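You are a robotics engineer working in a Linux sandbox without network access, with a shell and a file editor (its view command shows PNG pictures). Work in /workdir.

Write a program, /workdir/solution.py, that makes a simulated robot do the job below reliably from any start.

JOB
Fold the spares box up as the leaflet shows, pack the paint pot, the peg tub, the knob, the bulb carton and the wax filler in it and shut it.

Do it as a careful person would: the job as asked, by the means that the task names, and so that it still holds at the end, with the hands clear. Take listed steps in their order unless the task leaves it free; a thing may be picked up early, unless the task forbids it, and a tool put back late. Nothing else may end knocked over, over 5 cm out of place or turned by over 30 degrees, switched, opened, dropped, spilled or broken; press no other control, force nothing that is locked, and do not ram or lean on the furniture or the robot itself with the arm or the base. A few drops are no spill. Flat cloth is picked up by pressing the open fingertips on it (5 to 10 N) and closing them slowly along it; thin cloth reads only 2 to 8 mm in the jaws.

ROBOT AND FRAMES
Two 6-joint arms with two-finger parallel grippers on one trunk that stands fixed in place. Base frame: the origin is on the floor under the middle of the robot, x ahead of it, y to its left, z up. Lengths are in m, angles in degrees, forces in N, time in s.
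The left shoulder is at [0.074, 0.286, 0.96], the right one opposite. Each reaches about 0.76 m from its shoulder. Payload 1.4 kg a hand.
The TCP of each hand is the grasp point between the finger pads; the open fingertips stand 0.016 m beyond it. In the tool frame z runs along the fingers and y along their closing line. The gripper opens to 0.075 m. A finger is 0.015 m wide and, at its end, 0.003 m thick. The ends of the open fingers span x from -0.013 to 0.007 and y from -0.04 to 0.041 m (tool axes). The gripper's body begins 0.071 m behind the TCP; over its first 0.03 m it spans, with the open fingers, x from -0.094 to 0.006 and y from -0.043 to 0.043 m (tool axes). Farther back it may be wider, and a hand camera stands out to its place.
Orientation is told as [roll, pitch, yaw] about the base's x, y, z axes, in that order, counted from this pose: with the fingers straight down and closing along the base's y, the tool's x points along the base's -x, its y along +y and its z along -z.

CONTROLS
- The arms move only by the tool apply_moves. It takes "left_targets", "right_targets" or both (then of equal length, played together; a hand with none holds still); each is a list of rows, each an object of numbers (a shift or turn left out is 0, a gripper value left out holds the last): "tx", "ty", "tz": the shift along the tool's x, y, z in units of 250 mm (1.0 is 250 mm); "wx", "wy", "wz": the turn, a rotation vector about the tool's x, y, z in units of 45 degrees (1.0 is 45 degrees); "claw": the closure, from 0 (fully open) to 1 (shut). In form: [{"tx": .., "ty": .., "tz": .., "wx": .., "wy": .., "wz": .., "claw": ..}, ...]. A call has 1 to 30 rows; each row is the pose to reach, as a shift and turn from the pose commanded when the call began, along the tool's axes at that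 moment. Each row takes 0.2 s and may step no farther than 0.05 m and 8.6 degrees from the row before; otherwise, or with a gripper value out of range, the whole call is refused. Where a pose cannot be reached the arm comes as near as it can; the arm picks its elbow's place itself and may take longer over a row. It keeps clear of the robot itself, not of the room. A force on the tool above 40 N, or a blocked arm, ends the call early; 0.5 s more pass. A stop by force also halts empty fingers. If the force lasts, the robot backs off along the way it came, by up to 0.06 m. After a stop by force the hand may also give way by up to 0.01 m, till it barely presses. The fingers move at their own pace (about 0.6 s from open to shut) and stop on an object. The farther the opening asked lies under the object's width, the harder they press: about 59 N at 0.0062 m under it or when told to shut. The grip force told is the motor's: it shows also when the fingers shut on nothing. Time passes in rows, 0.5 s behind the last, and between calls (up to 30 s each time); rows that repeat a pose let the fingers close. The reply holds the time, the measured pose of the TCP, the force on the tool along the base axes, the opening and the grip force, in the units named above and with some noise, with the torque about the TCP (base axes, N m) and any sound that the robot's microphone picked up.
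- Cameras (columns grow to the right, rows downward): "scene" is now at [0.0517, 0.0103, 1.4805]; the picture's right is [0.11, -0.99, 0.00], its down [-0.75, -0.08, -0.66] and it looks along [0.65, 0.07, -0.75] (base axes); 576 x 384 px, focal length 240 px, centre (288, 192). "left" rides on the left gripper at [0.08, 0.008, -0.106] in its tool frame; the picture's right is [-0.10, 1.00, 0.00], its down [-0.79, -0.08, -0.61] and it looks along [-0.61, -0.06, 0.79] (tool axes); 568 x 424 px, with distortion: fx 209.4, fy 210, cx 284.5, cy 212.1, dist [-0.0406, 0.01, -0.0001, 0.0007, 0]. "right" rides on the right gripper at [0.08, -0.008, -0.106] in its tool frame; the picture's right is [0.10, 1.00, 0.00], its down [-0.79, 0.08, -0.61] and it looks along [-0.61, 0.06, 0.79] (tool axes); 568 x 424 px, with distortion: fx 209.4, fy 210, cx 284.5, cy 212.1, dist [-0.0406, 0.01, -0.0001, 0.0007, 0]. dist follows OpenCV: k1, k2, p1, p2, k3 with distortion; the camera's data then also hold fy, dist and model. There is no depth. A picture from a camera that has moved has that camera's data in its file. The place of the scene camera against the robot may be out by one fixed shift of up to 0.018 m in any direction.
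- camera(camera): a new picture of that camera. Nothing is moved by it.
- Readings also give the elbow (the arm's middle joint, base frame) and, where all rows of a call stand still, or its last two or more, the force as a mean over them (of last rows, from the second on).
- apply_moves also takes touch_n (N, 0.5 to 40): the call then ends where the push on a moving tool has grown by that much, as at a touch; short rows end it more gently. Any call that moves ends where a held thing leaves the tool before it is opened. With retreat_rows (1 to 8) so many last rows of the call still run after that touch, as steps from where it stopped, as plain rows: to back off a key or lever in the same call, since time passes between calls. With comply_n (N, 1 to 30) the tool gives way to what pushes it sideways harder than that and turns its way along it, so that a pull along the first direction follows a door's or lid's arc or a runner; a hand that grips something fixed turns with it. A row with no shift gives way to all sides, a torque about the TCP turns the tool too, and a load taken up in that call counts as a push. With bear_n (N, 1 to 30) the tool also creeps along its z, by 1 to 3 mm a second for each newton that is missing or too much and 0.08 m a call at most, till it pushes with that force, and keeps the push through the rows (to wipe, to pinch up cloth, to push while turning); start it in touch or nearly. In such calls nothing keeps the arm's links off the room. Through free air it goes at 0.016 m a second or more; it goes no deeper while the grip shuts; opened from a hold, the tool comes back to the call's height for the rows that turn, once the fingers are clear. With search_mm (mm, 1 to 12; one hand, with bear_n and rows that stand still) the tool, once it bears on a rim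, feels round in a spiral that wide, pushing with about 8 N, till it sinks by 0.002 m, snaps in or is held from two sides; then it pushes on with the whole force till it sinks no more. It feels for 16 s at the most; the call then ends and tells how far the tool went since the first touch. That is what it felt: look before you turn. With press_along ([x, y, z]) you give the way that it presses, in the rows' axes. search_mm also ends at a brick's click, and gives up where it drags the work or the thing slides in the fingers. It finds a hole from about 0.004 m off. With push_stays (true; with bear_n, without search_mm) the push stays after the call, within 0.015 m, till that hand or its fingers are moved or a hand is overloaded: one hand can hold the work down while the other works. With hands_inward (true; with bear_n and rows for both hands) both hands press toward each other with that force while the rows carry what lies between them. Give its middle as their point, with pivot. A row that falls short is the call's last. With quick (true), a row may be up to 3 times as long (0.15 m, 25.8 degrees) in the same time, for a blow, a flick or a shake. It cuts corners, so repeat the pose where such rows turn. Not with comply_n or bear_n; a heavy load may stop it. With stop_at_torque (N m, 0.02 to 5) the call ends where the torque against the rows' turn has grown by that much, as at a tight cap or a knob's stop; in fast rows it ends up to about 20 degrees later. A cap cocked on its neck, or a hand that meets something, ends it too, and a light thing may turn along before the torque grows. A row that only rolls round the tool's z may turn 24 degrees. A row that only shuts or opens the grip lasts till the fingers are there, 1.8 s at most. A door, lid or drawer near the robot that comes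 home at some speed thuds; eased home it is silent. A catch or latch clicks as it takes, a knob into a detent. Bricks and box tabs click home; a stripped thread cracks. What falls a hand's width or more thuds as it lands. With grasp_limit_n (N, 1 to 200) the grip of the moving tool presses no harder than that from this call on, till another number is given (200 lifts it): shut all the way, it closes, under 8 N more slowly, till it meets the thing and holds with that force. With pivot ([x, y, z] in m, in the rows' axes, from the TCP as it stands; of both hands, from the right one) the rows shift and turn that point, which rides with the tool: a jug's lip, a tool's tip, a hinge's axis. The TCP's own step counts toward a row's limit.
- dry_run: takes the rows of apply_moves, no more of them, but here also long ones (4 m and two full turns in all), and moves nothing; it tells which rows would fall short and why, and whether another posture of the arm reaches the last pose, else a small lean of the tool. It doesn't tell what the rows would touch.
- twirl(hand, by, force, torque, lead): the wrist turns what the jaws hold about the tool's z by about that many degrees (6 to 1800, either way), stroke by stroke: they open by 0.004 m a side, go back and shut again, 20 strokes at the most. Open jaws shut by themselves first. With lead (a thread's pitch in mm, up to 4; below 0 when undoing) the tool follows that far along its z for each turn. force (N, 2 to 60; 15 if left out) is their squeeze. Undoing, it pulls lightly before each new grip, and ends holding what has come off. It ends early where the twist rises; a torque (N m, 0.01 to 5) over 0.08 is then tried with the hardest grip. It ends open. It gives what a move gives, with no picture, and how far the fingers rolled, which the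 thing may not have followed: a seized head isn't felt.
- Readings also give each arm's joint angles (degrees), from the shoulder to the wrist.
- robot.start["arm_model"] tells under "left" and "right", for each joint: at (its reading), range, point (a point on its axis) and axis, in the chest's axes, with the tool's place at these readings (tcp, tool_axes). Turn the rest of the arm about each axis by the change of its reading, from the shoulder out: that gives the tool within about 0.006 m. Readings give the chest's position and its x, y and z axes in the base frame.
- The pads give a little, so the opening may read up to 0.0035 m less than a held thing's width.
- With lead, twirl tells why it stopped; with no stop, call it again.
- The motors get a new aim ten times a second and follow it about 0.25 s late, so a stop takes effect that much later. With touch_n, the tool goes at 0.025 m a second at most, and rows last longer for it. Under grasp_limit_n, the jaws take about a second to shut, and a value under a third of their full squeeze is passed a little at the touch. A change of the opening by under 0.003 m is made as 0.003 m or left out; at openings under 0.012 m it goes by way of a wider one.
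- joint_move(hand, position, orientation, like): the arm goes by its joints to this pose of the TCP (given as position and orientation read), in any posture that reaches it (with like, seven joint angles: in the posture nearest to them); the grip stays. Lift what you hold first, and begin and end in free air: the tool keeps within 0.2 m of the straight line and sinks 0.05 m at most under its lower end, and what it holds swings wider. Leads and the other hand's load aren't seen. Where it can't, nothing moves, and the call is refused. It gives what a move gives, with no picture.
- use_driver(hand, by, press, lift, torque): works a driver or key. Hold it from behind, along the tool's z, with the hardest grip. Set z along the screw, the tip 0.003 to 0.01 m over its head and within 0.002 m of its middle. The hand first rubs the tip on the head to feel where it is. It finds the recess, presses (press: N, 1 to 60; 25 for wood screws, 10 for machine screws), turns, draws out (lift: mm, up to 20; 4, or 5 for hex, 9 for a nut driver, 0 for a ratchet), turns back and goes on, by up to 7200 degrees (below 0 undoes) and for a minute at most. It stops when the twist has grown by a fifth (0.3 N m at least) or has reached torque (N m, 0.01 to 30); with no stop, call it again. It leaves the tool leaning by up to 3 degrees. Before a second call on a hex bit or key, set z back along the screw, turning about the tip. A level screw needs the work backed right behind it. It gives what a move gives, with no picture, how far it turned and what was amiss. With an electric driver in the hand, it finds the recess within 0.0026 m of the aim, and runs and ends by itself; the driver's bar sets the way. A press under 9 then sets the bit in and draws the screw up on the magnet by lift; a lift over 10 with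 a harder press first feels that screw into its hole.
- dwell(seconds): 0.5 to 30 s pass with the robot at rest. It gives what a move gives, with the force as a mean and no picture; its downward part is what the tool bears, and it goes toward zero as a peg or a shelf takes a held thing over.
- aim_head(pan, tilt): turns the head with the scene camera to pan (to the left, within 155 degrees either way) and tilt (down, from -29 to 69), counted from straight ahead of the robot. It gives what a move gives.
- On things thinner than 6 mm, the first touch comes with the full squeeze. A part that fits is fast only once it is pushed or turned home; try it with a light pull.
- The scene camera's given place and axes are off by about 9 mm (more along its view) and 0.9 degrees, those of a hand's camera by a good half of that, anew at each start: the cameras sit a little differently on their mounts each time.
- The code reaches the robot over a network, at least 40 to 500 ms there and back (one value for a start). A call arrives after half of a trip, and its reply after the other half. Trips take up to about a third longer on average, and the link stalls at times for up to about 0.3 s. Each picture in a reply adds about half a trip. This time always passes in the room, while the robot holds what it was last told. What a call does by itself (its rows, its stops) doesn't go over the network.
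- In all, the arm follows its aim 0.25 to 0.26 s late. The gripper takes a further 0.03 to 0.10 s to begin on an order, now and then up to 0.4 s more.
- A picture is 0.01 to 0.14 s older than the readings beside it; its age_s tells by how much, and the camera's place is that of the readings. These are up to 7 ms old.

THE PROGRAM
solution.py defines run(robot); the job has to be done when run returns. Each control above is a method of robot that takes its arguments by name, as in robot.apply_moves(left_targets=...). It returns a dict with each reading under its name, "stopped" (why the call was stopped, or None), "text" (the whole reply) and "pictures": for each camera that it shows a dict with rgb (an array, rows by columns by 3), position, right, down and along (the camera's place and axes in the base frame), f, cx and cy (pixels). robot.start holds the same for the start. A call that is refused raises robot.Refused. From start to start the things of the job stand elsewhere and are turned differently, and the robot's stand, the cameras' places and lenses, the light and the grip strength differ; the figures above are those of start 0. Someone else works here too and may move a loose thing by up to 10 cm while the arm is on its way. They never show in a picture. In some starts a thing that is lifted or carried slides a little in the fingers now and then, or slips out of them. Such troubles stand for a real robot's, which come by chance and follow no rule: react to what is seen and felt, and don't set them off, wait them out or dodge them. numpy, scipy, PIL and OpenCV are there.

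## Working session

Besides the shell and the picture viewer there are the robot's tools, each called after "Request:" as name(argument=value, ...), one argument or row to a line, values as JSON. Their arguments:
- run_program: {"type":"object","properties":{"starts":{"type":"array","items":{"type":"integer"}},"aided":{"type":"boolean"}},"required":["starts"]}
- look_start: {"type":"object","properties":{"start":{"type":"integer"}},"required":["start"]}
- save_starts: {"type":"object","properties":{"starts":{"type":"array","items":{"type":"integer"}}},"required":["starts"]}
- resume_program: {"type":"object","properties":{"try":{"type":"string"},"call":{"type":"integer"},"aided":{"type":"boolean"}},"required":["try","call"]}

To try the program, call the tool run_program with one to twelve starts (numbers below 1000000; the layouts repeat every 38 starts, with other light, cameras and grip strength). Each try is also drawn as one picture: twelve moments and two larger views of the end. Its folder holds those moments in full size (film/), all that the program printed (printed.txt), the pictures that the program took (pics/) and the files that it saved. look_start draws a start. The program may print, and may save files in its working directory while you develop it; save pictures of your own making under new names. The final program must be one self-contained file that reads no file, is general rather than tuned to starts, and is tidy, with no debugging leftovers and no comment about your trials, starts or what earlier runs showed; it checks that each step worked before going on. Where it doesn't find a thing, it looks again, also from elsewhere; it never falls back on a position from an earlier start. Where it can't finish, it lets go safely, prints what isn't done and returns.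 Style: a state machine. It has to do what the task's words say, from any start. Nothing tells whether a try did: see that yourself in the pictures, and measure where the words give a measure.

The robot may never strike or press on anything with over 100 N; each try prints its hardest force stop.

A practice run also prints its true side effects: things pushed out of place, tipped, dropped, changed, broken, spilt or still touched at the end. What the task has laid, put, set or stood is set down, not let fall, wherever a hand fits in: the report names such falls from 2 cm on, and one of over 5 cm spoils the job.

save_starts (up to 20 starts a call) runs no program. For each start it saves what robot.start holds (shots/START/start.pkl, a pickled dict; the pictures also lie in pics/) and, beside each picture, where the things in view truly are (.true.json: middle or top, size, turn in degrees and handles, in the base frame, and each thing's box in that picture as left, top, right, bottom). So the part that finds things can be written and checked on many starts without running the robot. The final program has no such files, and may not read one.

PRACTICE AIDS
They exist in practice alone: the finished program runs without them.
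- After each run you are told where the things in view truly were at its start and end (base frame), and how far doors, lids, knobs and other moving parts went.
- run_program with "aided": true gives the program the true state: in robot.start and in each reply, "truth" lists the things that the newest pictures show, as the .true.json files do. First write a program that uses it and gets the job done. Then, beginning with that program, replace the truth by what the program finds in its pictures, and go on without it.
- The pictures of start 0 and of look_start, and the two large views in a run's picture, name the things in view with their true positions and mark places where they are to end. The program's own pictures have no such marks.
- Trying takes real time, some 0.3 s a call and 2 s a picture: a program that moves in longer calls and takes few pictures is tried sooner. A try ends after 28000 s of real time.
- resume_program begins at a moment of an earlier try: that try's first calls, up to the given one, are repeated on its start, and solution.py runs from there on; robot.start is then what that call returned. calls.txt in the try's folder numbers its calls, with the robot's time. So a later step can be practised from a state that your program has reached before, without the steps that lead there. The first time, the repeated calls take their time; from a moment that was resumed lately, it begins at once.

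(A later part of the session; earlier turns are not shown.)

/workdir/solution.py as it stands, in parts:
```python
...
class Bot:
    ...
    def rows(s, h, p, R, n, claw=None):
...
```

```bash
cd /workdir; grep -v "^{" runs/004_start0/printed.txt | head -20; grep leaflet runs/004_start0/printed.txt; python3 - <<'E'
import pickle, numpy as np
from scipy.spatial.transform import Rotation as Rot
np.set_printoptions(precision=4,suppress=True,linewidth=200)
for st in [0,1,5,9]:
  s=pickle.load(open(f'/workdir/shots/{st}/start.pkl','rb'))
  print(s['chest position'],s['chest axes'], s['head pan, tilt'], s['pictures']['scene']['f'], s['pictures']['left']['f'], s['pictures']['left']['dist'],s['pictures']['scene']['position'])
  for h in ['left','right']:
    m=s['arm_model'][h]
    P=np.array(m['point']);A=np.array(m['axis']);at=np.array(m['at']);tcp=np.array(m['tcp']);T=np.array(m['tool_axes']).T
    # undo to a reference
    ref=np.array([0,0,0,90,0,90,0.])
    R=np.eye(3);t=np.zeros(3);pts=[];axs=[]
    for i in range(7):
        if i==2: continue
        p=R@P[i]+t;a=R@A[i];a/=np.linalg.norm(a)
        pts.append(p);axs.append(a)
        Q=Rot.from_rotvec(a*np.radians(ref[i]-at[i])).as_matrix()
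        R=Q@R;t=Q@(t-p)+p
    print(st,h);print(np.c_[pts,axs]);print(R@tcp+t,(R@T).T.ravel())
E
```

```text
<class 'list'>
left cmd [0.35 0.4  1.05] [  0. -20.   7.] at [0.35, 0.3983, 1.0477] [0.3, -19.9, 6.9] F [-2.8, -2.1, -3.4] None
left cmd [0.66 0.5  1.02] [  0. -15.   7.] at [0.5019, 0.4488, 1.0351] [0.4, -21.3, 6.9] F [-4.6, -2.5, -3.6] None
left cmd [0.67 0.41 1.03] [  0. -15.   7.] at [0.5151, 0.3561, 1.0465] [-0.3, -21.8, 7.0] F [-2.1, 0.4, -2.7] None
left cmd [0.68 0.32 1.03] [  0. -15.   7.] at [0.5198, 0.2872, 1.0447] [-0.7, -21.8, 7.1] F [-3.6, -0.2, -3.4] None
left cmd [0.6  0.32 0.93] [ -0. -25.   7.] at [0.4314, 0.2885, 0.9387] [-0.2, -28.1, 7.0] F [3.2, -0.7, 0.2] None
left cmd [0.585 0.48  0.91 ] [ -0. -25.   7.] at [0.4156, 0.4494, 0.9191] [0.1, -28.4, 6.9] F [-0.8, -0.5, -0.2] None
left cmd [0.45 0.3  0.98] [0. 0. 0.] at [0.2798, 0.267, 0.9766] [0.2, -3.2, 0.0] F [0.9, -0.2, -2.2] None
left cmd [0.36 0.12 0.86] [  0.  20. -17.] at [0.1968, 0.0889, 0.8528] [1.7, 16.7, -16.4] F [-1.6, 2.3, -0.6] None
left cmd [0.48 0.08 0.86] [  0.  20. -17.] at [0.314, 0.0469, 0.8596] [1.2, 16.7, -16.5] F [-4.1, 4.3, -0.7] None
left cmd [0.62 0.04 0.86] [  0.  20. -17.] at [0.3585, 0.0319, 0.8561] [0.2, 14.6, -16.7] F [-6.0, 4.1, -1.7] None
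{'name': 'box leaflet', 'centre': [0.699, 0.41, 0.873], 'size': [0.42, 0.193, 0.265], 'yaw': -83.0, 'tilt': 0, 'foot_top_z': [0.74, 1.005]}
[0.0, 0.0001, 0.96] [[1.0, -0.0004, 0.0], [0.0004, 1.0, 0.0], [0.0, 0.0, 1.0]] [6.1, 48.8] 240.5 209.4 [-0.0406  0.01   -0.0001  0.0007  0.    ] [0.0517 0.0103 1.4805]
0 left
[[ 0.06    0.3    -0.0409  0.      0.     -1.    ]
 [ 0.08    0.3    -0.      0.0001  1.      0.    ]
 [ 0.08    0.2999  0.264   0.0001  1.     -0.    ]
 [ 0.325   0.2999  0.324   0.0001  1.     -0.    ]
 [ 0.399   0.3     0.3635 -0.      0.0001  1.    ]
 [ 0.4343  0.3     0.324  -1.     -0.     -0.0001]]
[0.5653 0.3    0.2801] [ 0.      0.     -1.     -0.      1.      0.      1.      0.      0.0001]
0 right
[[ 0.06   -0.3    -0.0409  0.      0.      1.    ]
 [ 0.08   -0.3     0.      0.      1.      0.    ]
 [ 0.08   -0.2999  0.264   0.      1.      0.    ]
 [ 0.3251 -0.3     0.3239  0.      1.      0.    ]
 [ 0.399  -0.3     0.3634 -0.0003  0.     -1.    ]
 [ 0.4344 -0.3     0.3239  1.      0.     -0.0003]]
[ 0.5653 -0.3     0.2799] [-0.0003  0.0001 -1.     -0.      1.      0.0001  1.      0.     -0.0003]
[-0.0001, -0.0001, 0.9602] [[1.0, -0.0004, 0.0], [0.0004, 1.0, 0.0], [0.0, 0.0, 1.0]] [1.0, 58.3] 281.9 209.4 [-0.0406  0.01   -0.0001  0.0007  0.    ] [0.0388 0.0015 1.4654]
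1 left
[[ 0.06    0.3    -0.0409  0.      0.     -1.    ]
 [ 0.08    0.2999  0.      0.      1.      0.    ]
 [ 0.08    0.3     0.264   0.      1.     -0.    ]
 [ 0.325   0.2999  0.324   0.      1.     -0.    ]
 [ 0.399   0.3     0.3635  0.0001 -0.      1.    ]
 [ 0.4343  0.3     0.324  -1.      0.      0.    ]]
[0.5652 0.3    0.28  ] [-0.0001 -0.     -1.     -0.      1.     -0.0001  1.     -0.     -0.    ]
1 right
[[ 0.06   -0.3    -0.0409  0.      0.      1.    ]
 [ 0.08   -0.3     0.     -0.      1.      0.    ]
 [ 0.0801 -0.3     0.264  -0.      1.      0.    ]
 [ 0.325  -0.3     0.324  -0.      1.      0.    ]
 [ 0.399  -0.3     0.3636 -0.0001 -0.     -1.    ]
 [ 0.4343 -0.2999  0.324   1.     -0.     -0.0001]]
[ 0.5652 -0.3     0.28  ] [-0.0001  0.     -1.      0.      1.      0.0001  1.     -0.     -0.0001]
[0.0, 0.0001, 0.9602] [[1.0, 0.0, 0.0], [0.0, 1.0, 0.0], [0.0, 0.0, 1.0]] [11.5, 59.5] 274.6 209.4 [-0.0406  0.01   -0.0001  0.0007  0.    ] [0.0351 0.0166 1.4636]
5 left
[[ 0.06    0.3    -0.0409  0.      0.     -1.    ]
 [ 0.08    0.2999  0.     -0.0001  1.      0.    ]
 [ 0.08    0.3     0.264  -0.0001  1.     -0.    ]
 [ 0.325   0.3     0.324  -0.0001  1.     -0.    ]
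 [ 0.3991  0.3     0.3635  0.0001  0.      1.    ]
 [ 0.4343  0.3     0.324  -1.     -0.      0.0001]]
[0.5653 0.3    0.28  ] [-0.0001  0.     -1.     -0.0001  1.      0.      1.      0.     -0.0001]
5 right
[[ 0.06   -0.3    -0.0409  0.      0.      1.    ]
 [ 0.08   -0.3    -0.      0.      1.      0.    ]
 [ 0.08   -0.3     0.264   0.      1.     -0.    ]
 [ 0.325  -0.3     0.324   0.      1.     -0.    ]
 [ 0.399  -0.3     0.3635  0.     -0.     -1.    ]
 [ 0.4343 -0.3     0.324   1.     -0.0001  0.    ]]
[ 0.5653 -0.3001  0.28  ] [ 0.     -0.0001 -1.      0.0001  1.     -0.      1.     -0.0001  0.    ]
[-0.0, 0.0002, 0.9599] [[1.0, -0.0004, 0.0], [0.0004, 1.0, 0.0], [0.0, 0.0, 1.0]] [24.3, 63.5] 223.9 209.4 [-0.0406  0.01   -0.0001  0.0007  0.    ] [0.0235 0.0313 1.4581]
9 left
[[ 0.06    0.3    -0.0409  0.      0.     -1.    ]
 [ 0.08    0.3     0.     -0.      1.      0.    ]
 [ 0.0799  0.3     0.264  -0.      1.      0.    ]
 [ 0.325   0.3     0.324  -0.      1.      0.    ]
 [ 0.399   0.3     0.3635  0.      0.      1.    ]
 [ 0.4343  0.3     0.324  -1.     -0.0001  0.    ]]
[0.5654 0.3    0.28  ] [-0.     -0.0001 -1.     -0.0001  1.     -0.0001  1.      0.0001 -0.    ]
9 right
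[[ 0.06   -0.3    -0.0409  0.      0.      1.    ]
 [ 0.08   -0.2999 -0.      0.0001  1.      0.    ]
 [ 0.08   -0.2999  0.264   0.0001  1.     -0.    ]
 [ 0.325  -0.3     0.324   0.0001  1.     -0.    ]
 [ 0.399  -0.3     0.3636  0.0001 -0.     -1.    ]
 [ 0.4343 -0.3     0.324   1.     -0.      0.0002]]
[ 0.5653 -0.2999  0.2801] [ 0.0001 -0.     -1.     -0.      1.     -0.0001  1.     -0.      0.0002]
```

```bash
cd /workdir; pip list 2>/dev/null | head -30; cat > dev/lib0.py <<'E'
import numpy as np, cv2, time, pickle, json
from scipy.spatial.transform import Rotation as Rot
R0 = np.diag([-1.0, 1.0, -1.0])
np.set_printoptions(precision=4, suppress=True, linewidth=200)
HANDS = ('left', 'right')
def rpy(r, p, y):
    return Rot.from_euler('xyz', [r, p, y], degrees=True).as_matrix() @ R0
def to_rpy(R):
    return Rot.from_matrix(R @ R0).as_euler('xyz', degrees=True)
def rot(axis, deg):
    a = np.array(axis, float); return Rot.from_rotvec(a / np.linalg.norm(a) * np.radians(deg)).as_matrix()
LIM = np.array([[-148, 173], [-88, 118], [2, 175], [-88, 88], [2, 178], [-118, 118]], float)
def ik(h, p, R):
    sg = 1 if h == 'left' else -1
    W = np.array(p) - 0.1663 * R[:, 2] - 0.044 * R[:, 0] - np.array([0.06, 0.3 * sg, 0.96])
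    az = np.arctan2(W[1], W[0]); e = np.array([np.cos(az), np.sin(az), 0]); n = np.array([-e[1], e[0], 0])
    z = R[:, 2]
    pit = np.arctan2(-z[2], z @ e)
    lat = np.arcsin(np.clip(z @ n, -1, 1))
    u = e * np.cos(pit) - np.array([0, 0, 1]) * np.sin(pit)
    r, hh = W @ e - 0.02 - 0.074 * np.cos(pit), W[2] + 0.074 * np.sin(pit)
    a, b = 0.264, np.hypot(0.245, 0.06); d = np.hypot(r, hh)
    c = (a * a + d * d - b * b) / (2 * a * d); g = (a * a + b * b - d * d) / (2 * a * b)
    if abs(c) > 1 or abs(g) > 1: return None
    q2 = np.pi / 2 - np.arctan2(hh, r) - np.arccos(c)
    q3 = np.pi / 2 + np.arctan2(0.06, 0.245) - np.arccos(g)
    q4 = pit - q2 - q3
    up = np.cross(u, n); x0 = -up; y0 = np.cross(z, x0)
    roll = np.arctan2(R[:, 0] @ y0, R[:, 0] @ x0)
    return np.degrees([-sg * az, q2, q3 + np.pi / 2, q4, np.pi / 2 + sg * lat, -sg * roll])
def margin(h, p, R):
    q = ik(h, p, R)
    return -99 if q is None else min((q - LIM[:, 0]).min(), (LIM[:, 1] - q).min(), q[2] - 16)
class Bot:
    def __init__(s, robot):
        s.r = robot; s.last = robot.start
        s.cmd = {h: s.pose(h) for h in HANDS}
    def pose(s, h):
        return np.array(s.last[h + '_position']), rpy(*s.last[h + '_orientation'])
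    def sync(s, h):
        s.cmd[h] = s.pose(h)
    def play(s, paths, step=0.03, quiet=False, **kw):
        """paths: {hand: [(p, R, claw)]} of equal length"""
        cur = {h: s.cmd[h] for h in paths}; dense = {h: [] for h in paths}
        for k in range(len(next(iter(paths.values())))):
            n = 1
            for h in paths:
                p, R = paths[h][k][:2]
                n = max(n, int(np.ceil(np.linalg.norm(p - cur[h][0]) / step - 1e-6)), int(np.ceil(np.degrees(Rot.from_matrix(cur[h][1].T @ R).magnitude()) / 8)))
            for h in paths:
                p, R, c = paths[h][k]; p = np.array(p, float); p0, Rc = cur[h]; w = Rot.from_matrix(Rc.T @ R).as_rotvec()
                for i in range(1, n + 1):
                    dense[h].append((p0 + (p - p0) * i / n, Rc @ Rot.from_rotvec(w * i / n).as_matrix(), c))
                cur[h] = (p, R)
        for h in paths:
            m = min(margin(h, p, R) for p, R, c in dense[h])
            if m < 0:
                print('UNREACHABLE', h, m, [(p, to_rpy(R), ik(h, p, R)) for p, R, c in dense[h] if margin(h, p, R) < 0][0]); raise RuntimeError('unreachable')
        N = len(next(iter(dense.values())))
        for a in range(0, N, 30):
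            args = {}
            for h in paths:
                p0, Rc = s.cmd[h]; rows = []
                for p, R, c in dense[h][a:a + 30]:
                    row = dict(zip(('tx', 'ty', 'tz', 'wx', 'wy', 'wz'), map(float, np.r_[Rc.T @ (p - p0) / .25, Rot.from_matrix(Rc.T @ R).as_rotvec(degrees=True) / 45])))
                    if c is not None: row['claw'] = float(c)
                    rows.append(row)
                args[h + '_targets'] = rows
            s.last = s.r.apply_moves(**args, **kw)
            for h in paths:
                s.cmd[h] = dense[h][a:a + 30][-1][:2]
                if s.last['stopped']: s.sync(h)
            if s.last['stopped']: break
        if not quiet:
            for h in paths:
                print('%.1f' % s.last['t'], h, 'cmd', s.cmd[h][0], to_rpy(s.cmd[h][1]).round(1), 'at', s.last[h + '_position'], s.last[h + '_orientation'], 'F', s.last[h + '_contact_force'], 'gap', s.last[h + '_finger_gap'], s.last['stopped'] or '')
        return s.last
    def go(s, h, p, R=None, claw=None, **kw):
        return s.play({h: [(np.array(p, float), s.cmd[h][1] if R is None else R, claw)]}, **kw)
E
python3 - <<'E'
import sys; sys.path.insert(0,'/workdir/dev')
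from lib0 import *
for st in [0,1,2,5,9]:
  s=pickle.load(open(f'/workdir/shots/{st}/start.pkl','rb'))
  for h in HANDS:
    print(s[h+'_joint angles'], ik(h,s[h+'_position'],rpy(*s[h+'_orientation'])), s[h+'_orientation'], s[h+'_position'])
for p,o in [([0.66, 0.50, 1.02], (0, -45, 7)), ([0.67, 0.41, 1.03], (0, -45, 7)), ([0.62,0.41,0.93],(0,-30,7))]:
    print(ik('left',p,rpy(*o)))
E
```

```text
[44.5, 17.6, 0.0, 85.4, 76.5, 89.6, 44.4] [44.4752 17.6043 85.4177 76.5584 89.5711 44.3767] [-0.6, 0.0, -0.1] [0.2676, 0.0513, 0.9746]
[-51.7, 23.0, 0.0, 82.7, 73.6, 90.2, -51.6] [-51.7866  23.0702  82.661   73.6121  90.1366 -51.6858] [-0.6, -0.3, -0.1] [0.2497, -0.5974, 0.9537]
[17.2, 23.6, 0.0, 82.0, 74.0, 90.3, 17.3] [17.2661 23.6875 81.887  74.008  90.3401 17.3657] [0.2, -0.5, 0.1] [0.3791, 0.1881, 0.9531]
[19.5, 18.5, 0.0, 89.3, 71.9, 89.7, 19.5] [19.4798 18.4267 89.4074 71.844  89.6896 19.48  ] [0.4, -0.2, 0.0] [0.3517, -0.1803, 0.9521]
[44.8, 18.8, 0.0, 77.7, 82.9, 90.3, 44.7] [44.8562 18.8214 77.7052 82.9065 90.2804 44.7538] [-0.2, -0.6, -0.1] [0.2702, 0.0483, 1.0009]
[11.7, 7.5, 0.0, 91.3, 80.9, 89.6, 11.7] [11.6424  7.3629 91.3721 80.8694 89.5715 11.7425] [0.5, -0.3, -0.1] [0.3162, -0.2368, 1.0034]
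[30.5, 15.0, 0.0, 93.9, 71.9, 89.6, 30.3] [30.4407 14.9323 94.0153 71.8299 89.5467 30.2376] [0.0, 0.9, -0.2] [0.305, 0.1288, 0.9527]
[18.7, 17.4, 0.0, 90.7, 71.6, 89.8, 18.7] [18.7123 17.3853 90.7388 71.5903 89.78   18.7123] [0.3, -0.2, 0.0] [0.3488, -0.1866, 0.9523]
[27.3, 10.0, 0.0, 84.9, 84.9, 90.2, 27.3] [27.2915 10.0986 84.7638 84.9169 90.2264 27.2913] [0.1, -0.3, 0.0] [0.2975, 0.1555, 1.0184]
[28.5, 11.4, 0.0, 92.7, 75.5, 89.6, 28.6] [28.4174 11.3788 92.6924 75.5137 89.6569 28.6178] [0.5, -0.2, -0.2] [0.3023, -0.1438, 0.977]
None
None
[-11.4651  58.0303  31.8822  60.1629  87.7691  -3.8689]
```

```bash
cd /workdir; cat dev/lib0.py - > solution.py <<'E'
def run(robot):
    b = Bot(robot)
    cam=lambda c: robot.camera(camera=c)
    b.go('left', [0.35, 0.4, 1.07], rpy(0, -30, 7), claw=0)
    for p, o in [([0.655, 0.51, 1.0], (0, -48, 7)), ([0.67, 0.41, 1.0], (0, -48, 7)), ([0.68, 0.31, 1.0], (0, -48, 7)),([0.6, 0.31, 1.0], (0, -48, 7)), ([0.61, 0.34, 0.90], (0, -30, 7)), ([0.59, 0.50, 0.90], (0, -30, 7))]:
        b.go('left', p, rpy(*o))
        cam('left')
    b.go('left', [0.4,0.3,0.95], rpy(0,0,0))
    for p,o in [([0.33, 0.13, 0.84],(0,20,-17)),([0.42,0.10,0.84],(0,10,-17)),([0.50,0.07,0.88],(0,-10,-17))]:
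        b.go('left', p, rpy(*o))
        cam('left')
    b.go('left', [0.40,0.12,0.95], rpy(0,-40,-90))
    b.go('right', [0.40,-0.12,0.93], rpy(0,0,90))
    cam('left'); cam('scene')
    b.go('right', [0.40,-0.12,0.93], rpy(0,0,0))
    cam('left')
    b.go('right', [0.40,-0.12,0.93], rpy(0,0,90),claw=1)
    cam('left')
E
python3 - <<'E'
import sys; sys.path.insert(0,'/workdir/dev')
from lib0 import *
for p,o in [([0.35, 0.4, 1.07], (0, -30, 7)),([0.655, 0.51, 1.0], (0, -48, 7)), ([0.67, 0.41, 1.0], (0, -48, 7)), ([0.68, 0.31, 1.0], (0, -48, 7)), ([0.61, 0.34, 0.90], (0, -30, 7)), ([0.59, 0.50, 0.90], (0, -30, 7)),([0.33, 0.13, 0.84],(0,20,-17)),([0.42,0.10,0.84],(0,10,-17)),([0.50,0.07,0.88],(0,-10,-17)),([0.40,0.12,0.95],(0,-40,-90))]:
    print(ik('left',p,rpy(*o)))
print(ik('right',[0.40,-0.12,0.93], rpy(0,0,90)))
E
```

```text
[-21.0716  -7.1708  92.7635  65.1573  83.0174 -12.2475]
None
[-10.7987  52.4955  34.4852  45.0819  87.1779  -2.5439]
[ 0.1603 53.0215 33.4644 45.7373 95.3149  4.805 ]
[-3.9071 48.3688 56.5857 45.0817 91.5459  2.6792]
[-21.8415  54.5779  45.1762  51.0805  82.6417 -12.9247]
[28.6359 44.8835 81.2795 73.4577 86.0445 10.9516]
[27.2642 58.3786 52.0693 79.3952 88.2269 10.1115]
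[27.2991 59.5937 37.1746 73.3896 91.7791 10.1459]
[ 17.44    15.1251  97.1656  53.5931  52.1759 -67.7019]
[ 33.3778  30.8668  76.6008  72.5324  90.     -56.6222]
```

```bash
cd /workdir; sed -i 's/\[0.655, 0.51, 1.0\]/[0.64, 0.51, 1.0]/' solution.py; python3 -c "
import sys; sys.path.insert(0,'/workdir/dev')
from lib0 import *
print(ik('left',[0.64, 0.51, 1.0],rpy(0,-48,7)))"
```

```text
[-22.1966  52.9412  33.4357  46.6388  78.7669 -10.3014]
```

Request:
run_program(
  starts=[0],
)

```text
start 0: the program ran to its end; ended at 39 s after 28 calls; force stops 0; side effects: none; picture: runs/005_start0/film.png
truly, at the start (base frame, m): spares box middle [0.429, 0.099, 0.741], turned -107.0 degrees; paint pot middle [0.576, -0.233, 0.77], turned -67.0 degrees; spares box inside top [0.431, 0.098, 0.743], turned -107.0 degrees; peg tub middle [0.589, -0.319, 0.765], turned -67.0 degrees; knob middle [0.496, -0.268, 0.766], turned -67.0 degrees; bulb carton middle [0.501, -0.355, 0.768], turned -59.0 degrees; wax filler middle [0.409, -0.327, 0.762], turned -72.0 degrees; spares box right front ear middle [0.294, 0.004, 0.741], turned to -0.0 degrees (shut 90.0, open 0.0); spares box wall top middle [0.308, 0.136, 0.741], turned to -0.0 degrees (shut 90.0, open 0.0); spares box inner wall middle [0.283, 0.144, 0.741], turned to 0.0 degrees (shut 90.0, open 0.0); spares box front wall middle [0.334, 0.128, 0.741], turned to -0.0 degrees (shut 90.0, open 0.0); spares box right side middle [0.392, -0.026, 0.741], turned to 0.0 degrees (shut 90.0, open 0.0); spares box left front ear middle [0.369, 0.253, 0.741], turned to -0.0 degrees (shut 90.0, open 0.0); spares box right back ear middle [0.487, -0.054, 0.741], turned to 0.0 degrees (shut 90.0,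 open 0.0); spares box back wall middle [0.525, 0.07, 0.741], turned to -0.0 degrees (shut 90.0, open 0.0); spares box left side middle [0.467, 0.223, 0.741], turned to 0.0 degrees (shut 90.0, open 0.0)
truly, at the end (base frame, m): spares box middle [0.429, 0.099, 0.741], turned -107.0 degrees; paint pot middle [0.576, -0.233, 0.77], turned -67.0 degrees; spares box inside top [0.431, 0.098, 0.743], turned -107.0 degrees; peg tub middle [0.589, -0.319, 0.765], turned -67.0 degrees; knob middle [0.496, -0.268, 0.766], turned -67.0 degrees; bulb carton middle [0.501, -0.355, 0.768], turned -59.0 degrees; wax filler middle [0.409, -0.327, 0.762], turned -72.0 degrees; spares box right side middle [0.392, -0.026, 0.741], turned to 0.0 degrees (shut 90.0, open 0.0); spares box front wall middle [0.334, 0.128, 0.741], turned to -0.0 degrees (shut 90.0, open 0.0); spares box right back ear middle [0.487, -0.054, 0.741], turned to 0.0 degrees (shut 90.0, open 0.0); spares box wall top middle [0.308, 0.136, 0.741], turned to -0.0 degrees (shut 90.0, open 0.0); spares box left side middle [0.467, 0.223, 0.741], turned to 0.0 degrees (shut 90.0, open 0.0); spares box inner wall middle [0.283, 0.144, 0.741], turned to 0.0 degrees (shut 90.0, open 0.0); spares box back wall middle [0.525, 0.07, 0.741], turned to -0.0 degrees (shut 90.0, open 0.0); spares box left front ear middle [0.369, 0.253, 0.741], turned to -0.0 degrees (shut 90.0, open 0.0); spares box right front ear middle [0.294, 0.004, 0.741], turned to -0.0 degrees (shut 90.0, open 0.0)
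truly, parts that move: spares box right front ear turns from 90 (shut) to 0 (open) degrees: -0 at the start, -0 to -0 on the way, -0 at the end; spares box wall top turns from 90 (shut) to 0 (open) degrees: -0 at the start, -0 to -0 on the way, -0 at the end; spares box inner wall turns from 90 (shut) to 0 (open) degrees: 0 at the start, 0 to 0 on the way, 0 at the end; spares box front wall turns from 90 (shut) to 0 (open) degrees: -0 at the start, -0 to -0 on the way, -0 at the end; spares box right side turns from 90 (shut) to 0 (open) degrees: 0 at the start, 0 to 0 on the way, 0 at the end; spares box left front ear turns from 90 (shut) to 0 (open) degrees: -0 at the start, -0 to -0 on the way, -0 at the end; spares box right back ear turns from 90 (shut) to 0 (open) degrees: 0 at the start, 0 to 0 on the way, 0 at the end; spares box back wall turns from 90 (shut) to 0 (open) degrees: -0 at the start, -0 to -0 on the way, -0 at the end
3.2 left cmd [0.35 0.4  1.07] [ -0. -30.   7.] at [0.3497, 0.3979, 1.067] [0.3, -29.6, 7.0] F [-1.0, -2.1, -2.5] gap 0.0751 
6.2 left cmd [0.64 0.51 1.  ] [  0. -48.   7.] at [0.6411, 0.511, 1.0044] [0.7, -48.8, 6.2] F [-6.5, -3.7, -2.7] gap 0.0751 
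8.0 left cmd [0.67 0.41 1.  ] [  0. -48.   7.] at [0.6707, 0.4095, 1.0065] [-0.2, -48.9, 6.8] F [2.9, 1.3, 0.3] gap 0.0751 
9.8 left cmd [0.68 0.31 1.  ] [  0. -48.   7.] at [0.6806, 0.3085, 1.0038] [-0.4, -48.5, 6.9] F [1.9, 0.0, 0.1] gap 0.0751 
11.4 left cmd [0.6  0.31 1.  ] [  0. -48.   7.] at [0.6016, 0.3089, 1.003] [-0.4, -48.2, 6.8] F [3.7, -0.6, 0.2] gap 0.0751 
13.3 left cmd [0.61 0.34 0.9 ] [ -0. -30.   7.] at [0.61, 0.3394, 0.9021] [0.5, -30.3, 6.9] F [-5.7, -0.3, -2.1] gap 0.0751 
15.5 left cmd [0.59 0.5  0.9 ] [ -0. -30.   7.] at [0.5914, 0.5001, 0.902] [0.6, -30.3, 6.8] F [-5.6, -3.5, -2.4] gap 0.0751 
18.6 left cmd [0.4  0.3  0.95] [0. 0. 0.] at [0.4014, 0.2991, 0.9481] [-0.3, 0.4, -0.1] F [-1.6, 0.1, -1.6] gap 0.0751 
20.9 left cmd [0.33 0.13 0.84] [  0.  20. -17.] at [0.3311, 0.1312, 0.8402] [0.0, 19.8, -17.2] F [-2.0, 1.3, 0.8] gap 0.0751 
22.7 left cmd [0.42 0.1  0.84] [ -0.  10. -17.] at [0.419, 0.097, 0.8395] [-0.4, 9.4, -17.2] F [-3.2, 1.7, -0.3] gap 0.0751 
24.5 left cmd [0.5  0.07 0.88] [  0. -10. -17.] at [0.4999, 0.0685, 0.8822] [-0.4, -10.1, -17.1] F [-5.0, 3.7, -1.6] gap 0.0751 
27.6 left cmd [0.4  0.12 0.95] [  0. -40. -90.] at [0.4017, 0.1187, 0.9489] [0.3, -39.8, -90.2] F [2.9, -1.7, 0.0] gap 0.0751 
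31.7 right cmd [ 0.4  -0.12  0.93] [ 0.  0. 90.] at [0.3985, -0.122, 0.9292] [-0.4, -0.2, 89.7] F [-4.3, -2.1, -2.3] gap 0.0751 
35.5 right cmd [ 0.4  -0.12  0.93] [0. 0. 0.] at [0.3993, -0.1197, 0.9276] [-0.1, 0.5, 0.3] F [-0.2, 0.5, -0.4] gap 0.0751 
38.9 right cmd [ 0.4  -0.12  0.93] [ 0.  0. 90.] at [0.3994, -0.1196, 0.9283] [0.4, 0.4, 89.5] F [2.0, 0.9, 0.8] gap 0.0
```

```bash
cd /workdir; ls runs/005_start0/pics/*.png; cat > dev/mont.py <<'E'
import sys, cv2, numpy as np
def mont(files,out,cols=3,scale=1.0,flip=True,crop=None):
    ims=[]
    for f in files:
        a=cv2.imread(f)
        if flip and 'scene' not in f and 'film' not in f: a=a[::-1,::-1]
        if crop and (('scene' in f)==(len(crop)>4)): a=a[crop[1]:crop[3],crop[0]:crop[2]]
        a=cv2.resize(a,None,fx=scale,fy=scale,interpolation=cv2.INTER_CUBIC if scale>1 else cv2.INTER_AREA)
        cv2.putText(a,f.split('/')[-1][:-4],(3,12),cv2.FONT_HERSHEY_SIMPLEX,0.45,(0,255,255),1)
        ims.append(a)
    H=max(i.shape[0] for i in ims);W=max(i.shape[1] for i in ims)
    rows=(len(ims)+cols-1)//cols
    M=np.zeros((H*rows,W*cols,3),np.uint8)
    for k,i in enumerate(ims): M[k//cols*H:k//cols*H+i.shape[0],k%cols*W:k%cols*W+i.shape[1]]=i
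    cv2.imwrite(out,M)
if __name__=='__main__':
    import argparse
    ap=argparse.ArgumentParser();ap.add_argument('files',nargs='+');ap.add_argument('-o',default='/workdir/tmp/a.png');ap.add_argument('-c',type=int,default=3);ap.add_argument('-s',type=float,default=1);ap.add_argument('-k',default=None)
    a=ap.parse_args();mont(a.files,a.o,a.c,a.s,crop=a.k and list(map(int,a.k.split(','))))
E
cd runs/005_start0/pics; python3 /workdir/dev/mont.py 003_left.png 005_left.png 007_left.png 011_left.png -c 2 -s 1.7 -k 60,170,510,424
```

```text
runs/005_start0/pics/000_left.png
runs/005_start0/pics/000_right.png
runs/005_start0/pics/000_scene.png
runs/005_start0/pics/004_left.png
runs/005_start0/pics/006_left.png
runs/005_start0/pics/008_left.png
runs/005_start0/pics/011_left.png
runs/005_start0/pics/013_left.png
runs/005_start0/pics/015_left.png
runs/005_start0/pics/019_left.png
runs/005_start0/pics/021_left.png
runs/005_start0/pics/024_left.png
runs/005_start0/pics/028_left.png
runs/005_start0/pics/029_scene.png
runs/005_start0/pics/031_left.png
runs/005_start0/pics/034_left.png[ WARN:0@0.016] global loadsave.cpp:275 findDecoder imread_('003_left.png'): can't open/read file: check file path/integrity
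Traceback (most recent call last):
  File "/workdir/dev/mont.py", line 19, in <module>
    a=ap.parse_args();mont(a.files,a.o,a.c,a.s,crop=a.k and list(map(int,a.k.split(','))))
                      ~~~~^^^^^^^^^^^^^^^^^^^^^^^^^^^^^^^^^^^^^^^^^^^^^^^^^^^^^^^^^^^^^^^^
  File "/workdir/dev/mont.py", line 6, in mont
    if flip and 'scene' not in f and 'film' not in f: a=a[::-1,::-1]
                                                        ~^^^^^^^^^^^
TypeError: 'NoneType' object is not subscriptable
```

View /workdir/tmp/a.png

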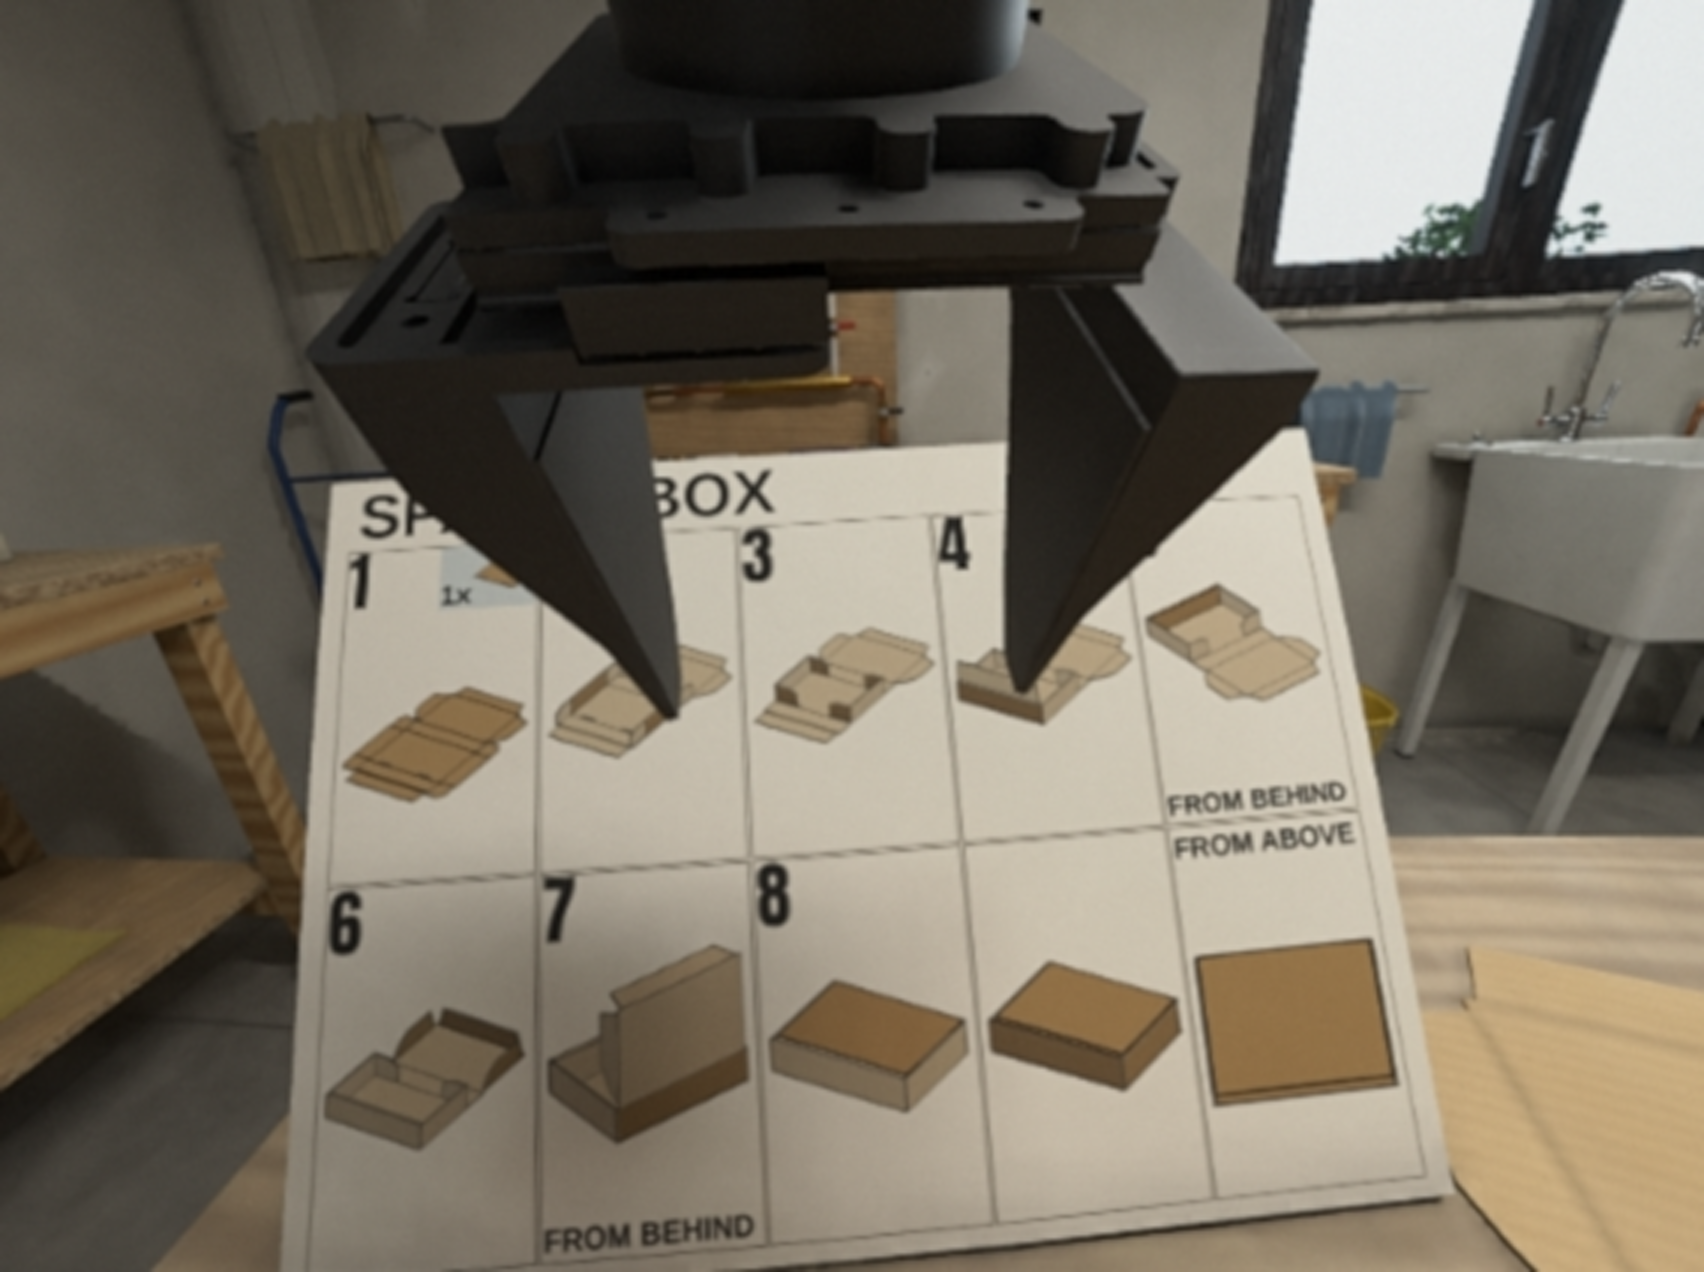

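```bash
cd /workdir/runs/005_start0/pics; python3 /workdir/dev/mont.py 004_left.png 006_left.png 008_left.png 015_left.png -c 2 -s 1.7 -k 60,170,510,424; python3 /workdir/dev/mont.py 019_left.png 021_left.png 024_left.png 028_left.png 031_left.png 034_left.png -o /workdir/tmp/b.png
```

```text
(no output)
```

View /workdir/tmp/a.png

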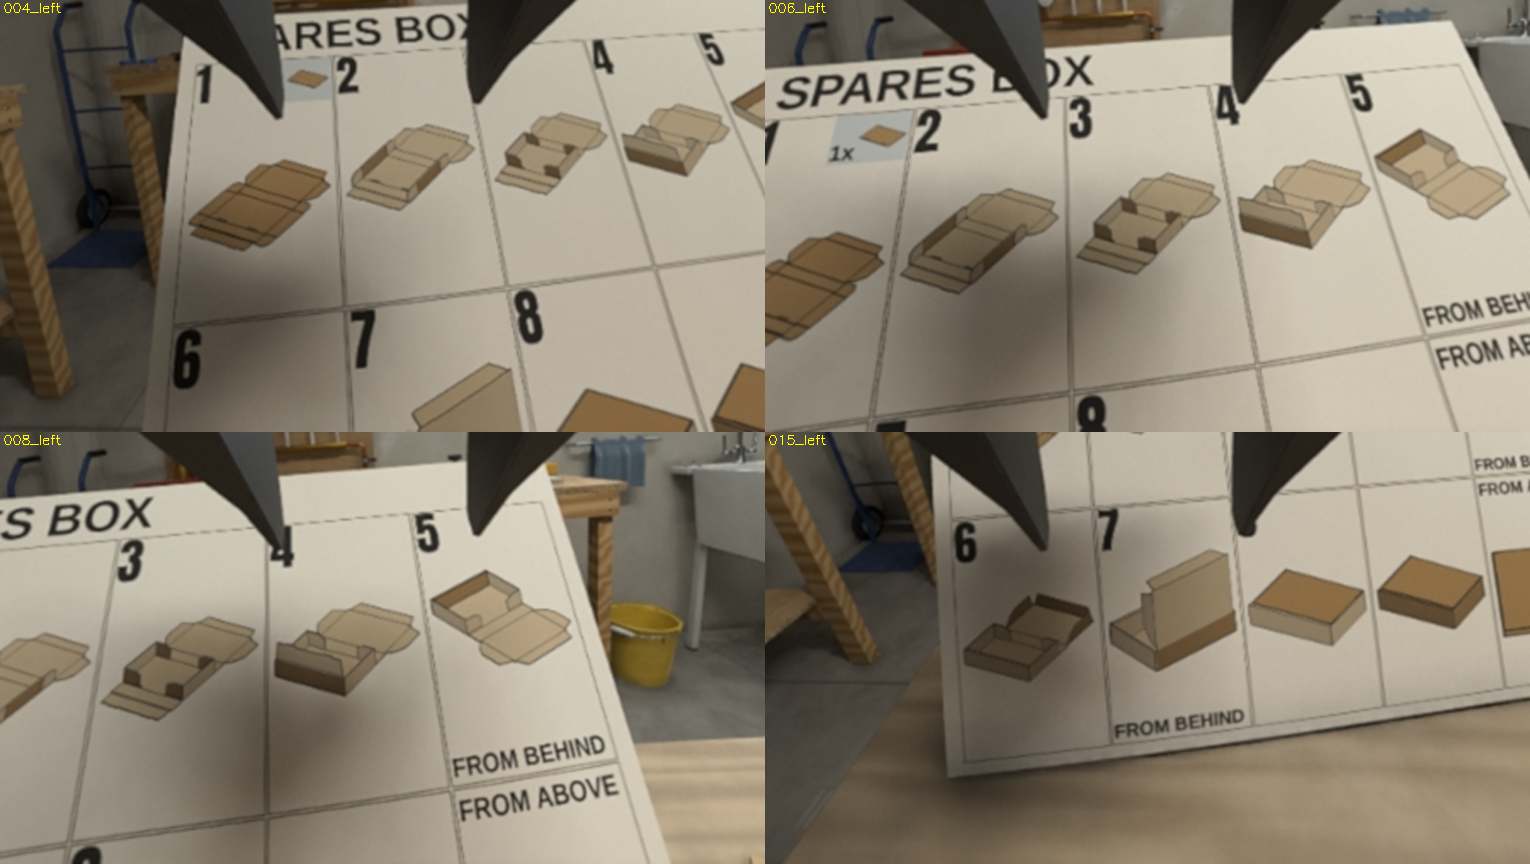

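View /workdir/tmp/b.png

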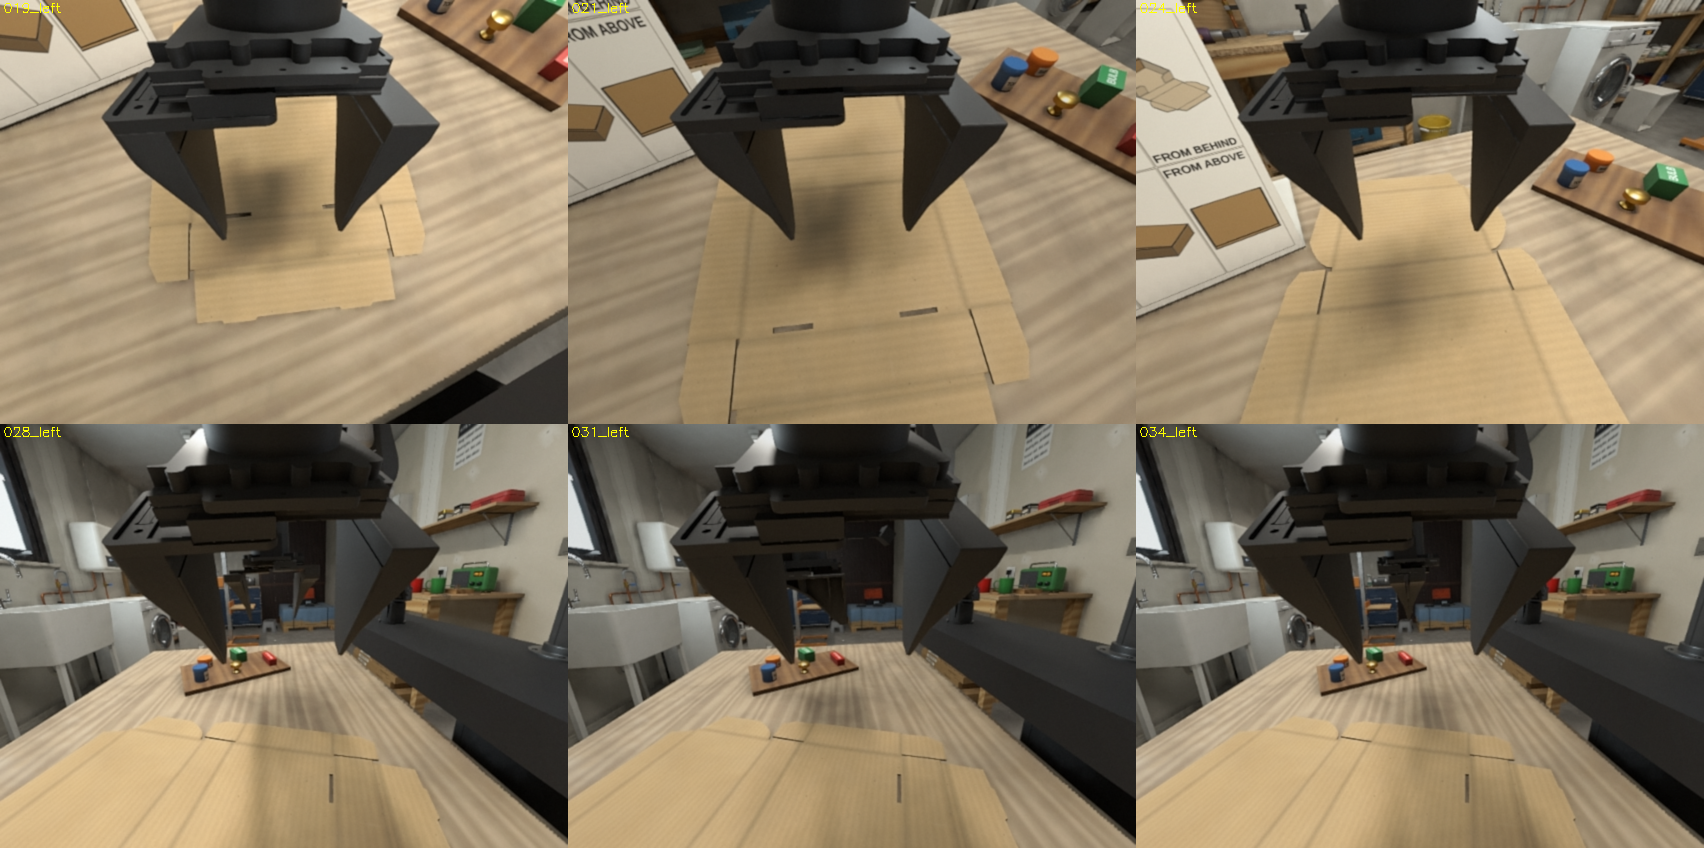

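```bash
cd /workdir; cat >> dev/lib0.py <<'E'
SHORT={'left side':'LS','right side':'RS','left front ear':'LFE','right front ear':'RFE','left back ear':'LBE','right back ear':'RBE','front wall':'FW','wall top':'WT','inner wall':'IW','back wall':'BW','lid':'LID','left lid wing':'LW','right lid wing':'RW'}
def tr(r):
    return {t['name']: t for t in r['truth']}
def show(r, tag=''):
    d = tr(r); b = d.get('spares box', {})
    print('   T', tag, b.get('centre'), b.get('yaw'), b.get('tilt'), ' '.join('%s=%g' % (SHORT.get(n[11:], n[11:]), t['now']) for n, t in d.items() if 'now' in t and abs(t['now']) > 0.5))
class Frame:
    def __init__(s, r):
        b = tr(r)['spares box']; s.a = b['yaw'] + 90; s.c = np.array([b['centre'][0], b['centre'][1], 0.74]); s.R = rot([0, 0, 1], s.a)
    def p(s, x, y, z): return s.c + s.R @ np.array([x, y, z])
    def o(s, r, p, y): return s.R @ rpy(r, p, y)
def tip(p, R, y=0.0):
    return p - R @ np.array([0, y, 0.016])
E
cat dev/lib0.py - > solution.py <<'E'
def run(robot):
    b = Bot(robot)
    cam=lambda c: robot.camera(camera=c)
    F=Frame(robot.start)
    robot.aim_head(pan=0,tilt=62)
    RL=F.o(25,0,0)
    b.go('left', tip(F.p(0,0.0,0.10),RL), F.o(25,0,0), claw=1)
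    b.go('left', tip(F.p(0,0.0,0.03),RL), F.o(0,0,0))
    RL=F.o(-15,0,0)
    b.go('left', tip(F.p(0,0.0,0.02),RL), RL)
    b.go('left', tip(F.p(0,0.0,-0.02),RL), step=0.004,touch_n=4)
    r=b.play({'left':[(*b.cmd['left'],None)]*5},bear_n=8,push_stays=True); print(r['text'].split('\n')[0:1], [l for l in r['text'].split('\n') if not l.startswith(('left_','right_','chest','head','t:'))])
    RR=F.o(40,0,0)
    b.go('right', tip(F.p(0,-0.175,0.12),RR), RR, claw=1)
    b.go('right', tip(F.p(0,-0.175,0.02),RR))
    show(cam('right'))
    r=b.go('right', tip(F.p(0,-0.175,-0.02),RR), step=0.004,touch_n=4)
    print([l for l in r['text'].split('\n') if not l.startswith(('left_','right_','chest','head','t:'))])
    p0=b.cmd['right'][0].copy()
    show(cam('scene'))
    for d in [0.012,0.018,0.024,0.03,0.04,0.05]:
        r=b.go('right', p0+F.R@np.array([0,d,-0.001]), step=0.003); show(r)
    show(cam('right'));show(cam('scene'))
    for d,z in [(0.055,0.02),(0.07,0.03)]:
        r=b.go('right', p0+F.R@np.array([0,d,z]), step=0.005); show(r)
    show(cam('right'));show(cam('scene'))
    r=b.go('right', p0+F.R@np.array([0,0.0,0.05]), step=0.005); show(r)
    show(robot.dwell(seconds=3));show(robot.dwell(seconds=10))
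    show(cam('scene'))
E
```

```text
(no output)
```

Request:
run_program(
  starts=[7],
  aided=true,
)

```text
start 7: the program crashed; ended at 1 s after 1 calls; force stops 0; side effects: none; picture: runs/006_start7/film.png
truly, at the start (base frame, m): spares box middle [0.364, 0.002, 0.741], turned -85.0 degrees; paint pot middle [0.453, -0.379, 0.77], turned -139.0 degrees; spares box inside top [0.366, 0.002, 0.743], turned -85.0 degrees; peg tub middle [0.376, -0.417, 0.765], turned -139.0 degrees; knob middle [0.396, -0.313, 0.766], turned -139.0 degrees; bulb carton middle [0.315, -0.344, 0.768], turned -131.0 degrees; wax filler middle [0.314, -0.248, 0.762], turned -144.0 degrees; spares box front wall middle [0.264, -0.008, 0.741], turned to -0.0 degrees (shut 90.0, open 0.0); spares box wall top middle [0.238, -0.01, 0.741], turned to -0.0 degrees (shut 90.0, open 0.0); spares box inner wall middle [0.211, -0.013, 0.741], turned to 0.0 degrees (shut 90.0, open 0.0); spares box right front ear middle [0.275, -0.137, 0.741], turned to -0.0 degrees (shut 90.0, open 0.0); spares board middle [0.361, -0.337, 0.746], turned -139.0 degrees; spares box left front ear middle [0.25, 0.122, 0.741], turned to -0.0 degrees (shut 90.0, open 0.0); spares box right side middle [0.377, -0.128, 0.741], turned to 0.0 degrees (shut 90.0, open 0.0); spares box left side middle [0.352, 0.132, 0.741], turned to 0.0 degrees (shut 90.0, open 0.0); spares box back wall middle [0.464, 0.011, 0.741], turned to -0.0 degrees (shut 90.0, open 0.0)
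truly, at the end (base frame, m): spares box middle [0.364, 0.002, 0.741], turned -85.0 degrees; paint pot middle [0.453, -0.379, 0.77], turned -139.0 degrees; spares box inside top [0.366, 0.002, 0.743], turned -85.0 degrees; peg tub middle [0.376, -0.417, 0.765], turned -139.0 degrees; knob middle [0.396, -0.313, 0.766], turned -139.0 degrees; bulb carton middle [0.315, -0.344, 0.768], turned -131.0 degrees; wax filler middle [0.314, -0.248, 0.762], turned -144.0 degrees; spares box front wall middle [0.264, -0.008, 0.741], turned to -0.0 degrees (shut 90.0, open 0.0); spares box wall top middle [0.238, -0.01, 0.741], turned to -0.0 degrees (shut 90.0, open 0.0); spares box inner wall middle [0.211, -0.013, 0.741], turned to 0.0 degrees (shut 90.0, open 0.0); spares box right front ear middle [0.275, -0.137, 0.741], turned to -0.0 degrees (shut 90.0, open 0.0); spares board middle [0.361, -0.337, 0.746], turned -139.0 degrees; spares box left front ear middle [0.25, 0.122, 0.741], turned to -0.0 degrees (shut 90.0, open 0.0); spares box right side middle [0.377, -0.128, 0.741], turned to 0.0 degrees (shut 90.0, open 0.0); spares box left side middle [0.352, 0.132, 0.741], turned to 0.0 degrees (shut 90.0, open 0.0); spares box back wall middle [0.464, 0.011, 0.741], turned to -0.0 degrees (shut 90.0, open 0.0)
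truly, parts that move: spares box front wall turns from 90 (shut) to 0 (open) degrees: -0 at the start, -0 to -0 on the way, -0 at the end; spares box wall top turns from 90 (shut) to 0 (open) degrees: -0 at the start, -0 to -0 on the way, -0 at the end; spares box inner wall turns from 90 (shut) to 0 (open) degrees: 0 at the start, 0 to 0 on the way, 0 at the end; spares box right front ear turns from 90 (shut) to 0 (open) degrees: -0 at the start, -0 to -0 on the way, -0 at the end; spares box left front ear turns from 90 (shut) to 0 (open) degrees: -0 at the start, -0 to -0 on the way, -0 at the end; spares box right side turns from 90 (shut) to 0 (open) degrees: 0 at the start, 0 to 0 on the way, 0 at the end; spares box left side turns from 90 (shut) to 0 (open) degrees: 0 at the start, 0 to 0 on the way, 0 at the end; spares box back wall turns from 90 (shut) to 0 (open) degrees: -0 at the start, -0 to -0 on the way, -0 at the end
UNREACHABLE left -99 (array([ 0.3284, -0.0074,  0.894 ]), array([14.9533, -0.005 ,  2.8871]), array([47.8963, 53.417 , 48.1131, 90.1576, 99.3931, 51.7476]))
Traceback (most recent call last):
  File "solution.py", line 99, in run
    b.go('left', tip(F.p(0,0.0,0.10),RL), F.o(25,0,0), claw=1)
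    ~~~~^^^^^^^^^^^^^^^^^^^^^^^^^^^^^^^^^^^^^^^^^^^^^^^^^^^^^^
  File "solution.py", line 79, in go
    return s.play({h: [(np.array(p, float), s.cmd[h][1] if R is None else R, claw)]}, **kw)
           ~~~~~~^^^^^^^^^^^^^^^^^^^^^^^^^^^^^^^^^^^^^^^^^^^^^^^^^^^^^^^^^^^^^^^^^^^^^^^^^^
  File "solution.py", line 58, in play
    print('UNREACHABLE', h, m, [(p, to_rpy(R), ik(h, p, R)) for p, R, c in dense[h] if margin(h, p, R) < 0][0]); raise RuntimeError('unreachable')
                                                                                                                 ^^^^^^^^^^^^^^^^^^^^^^^^^^^^^^^^^
RuntimeError: unreachable
```

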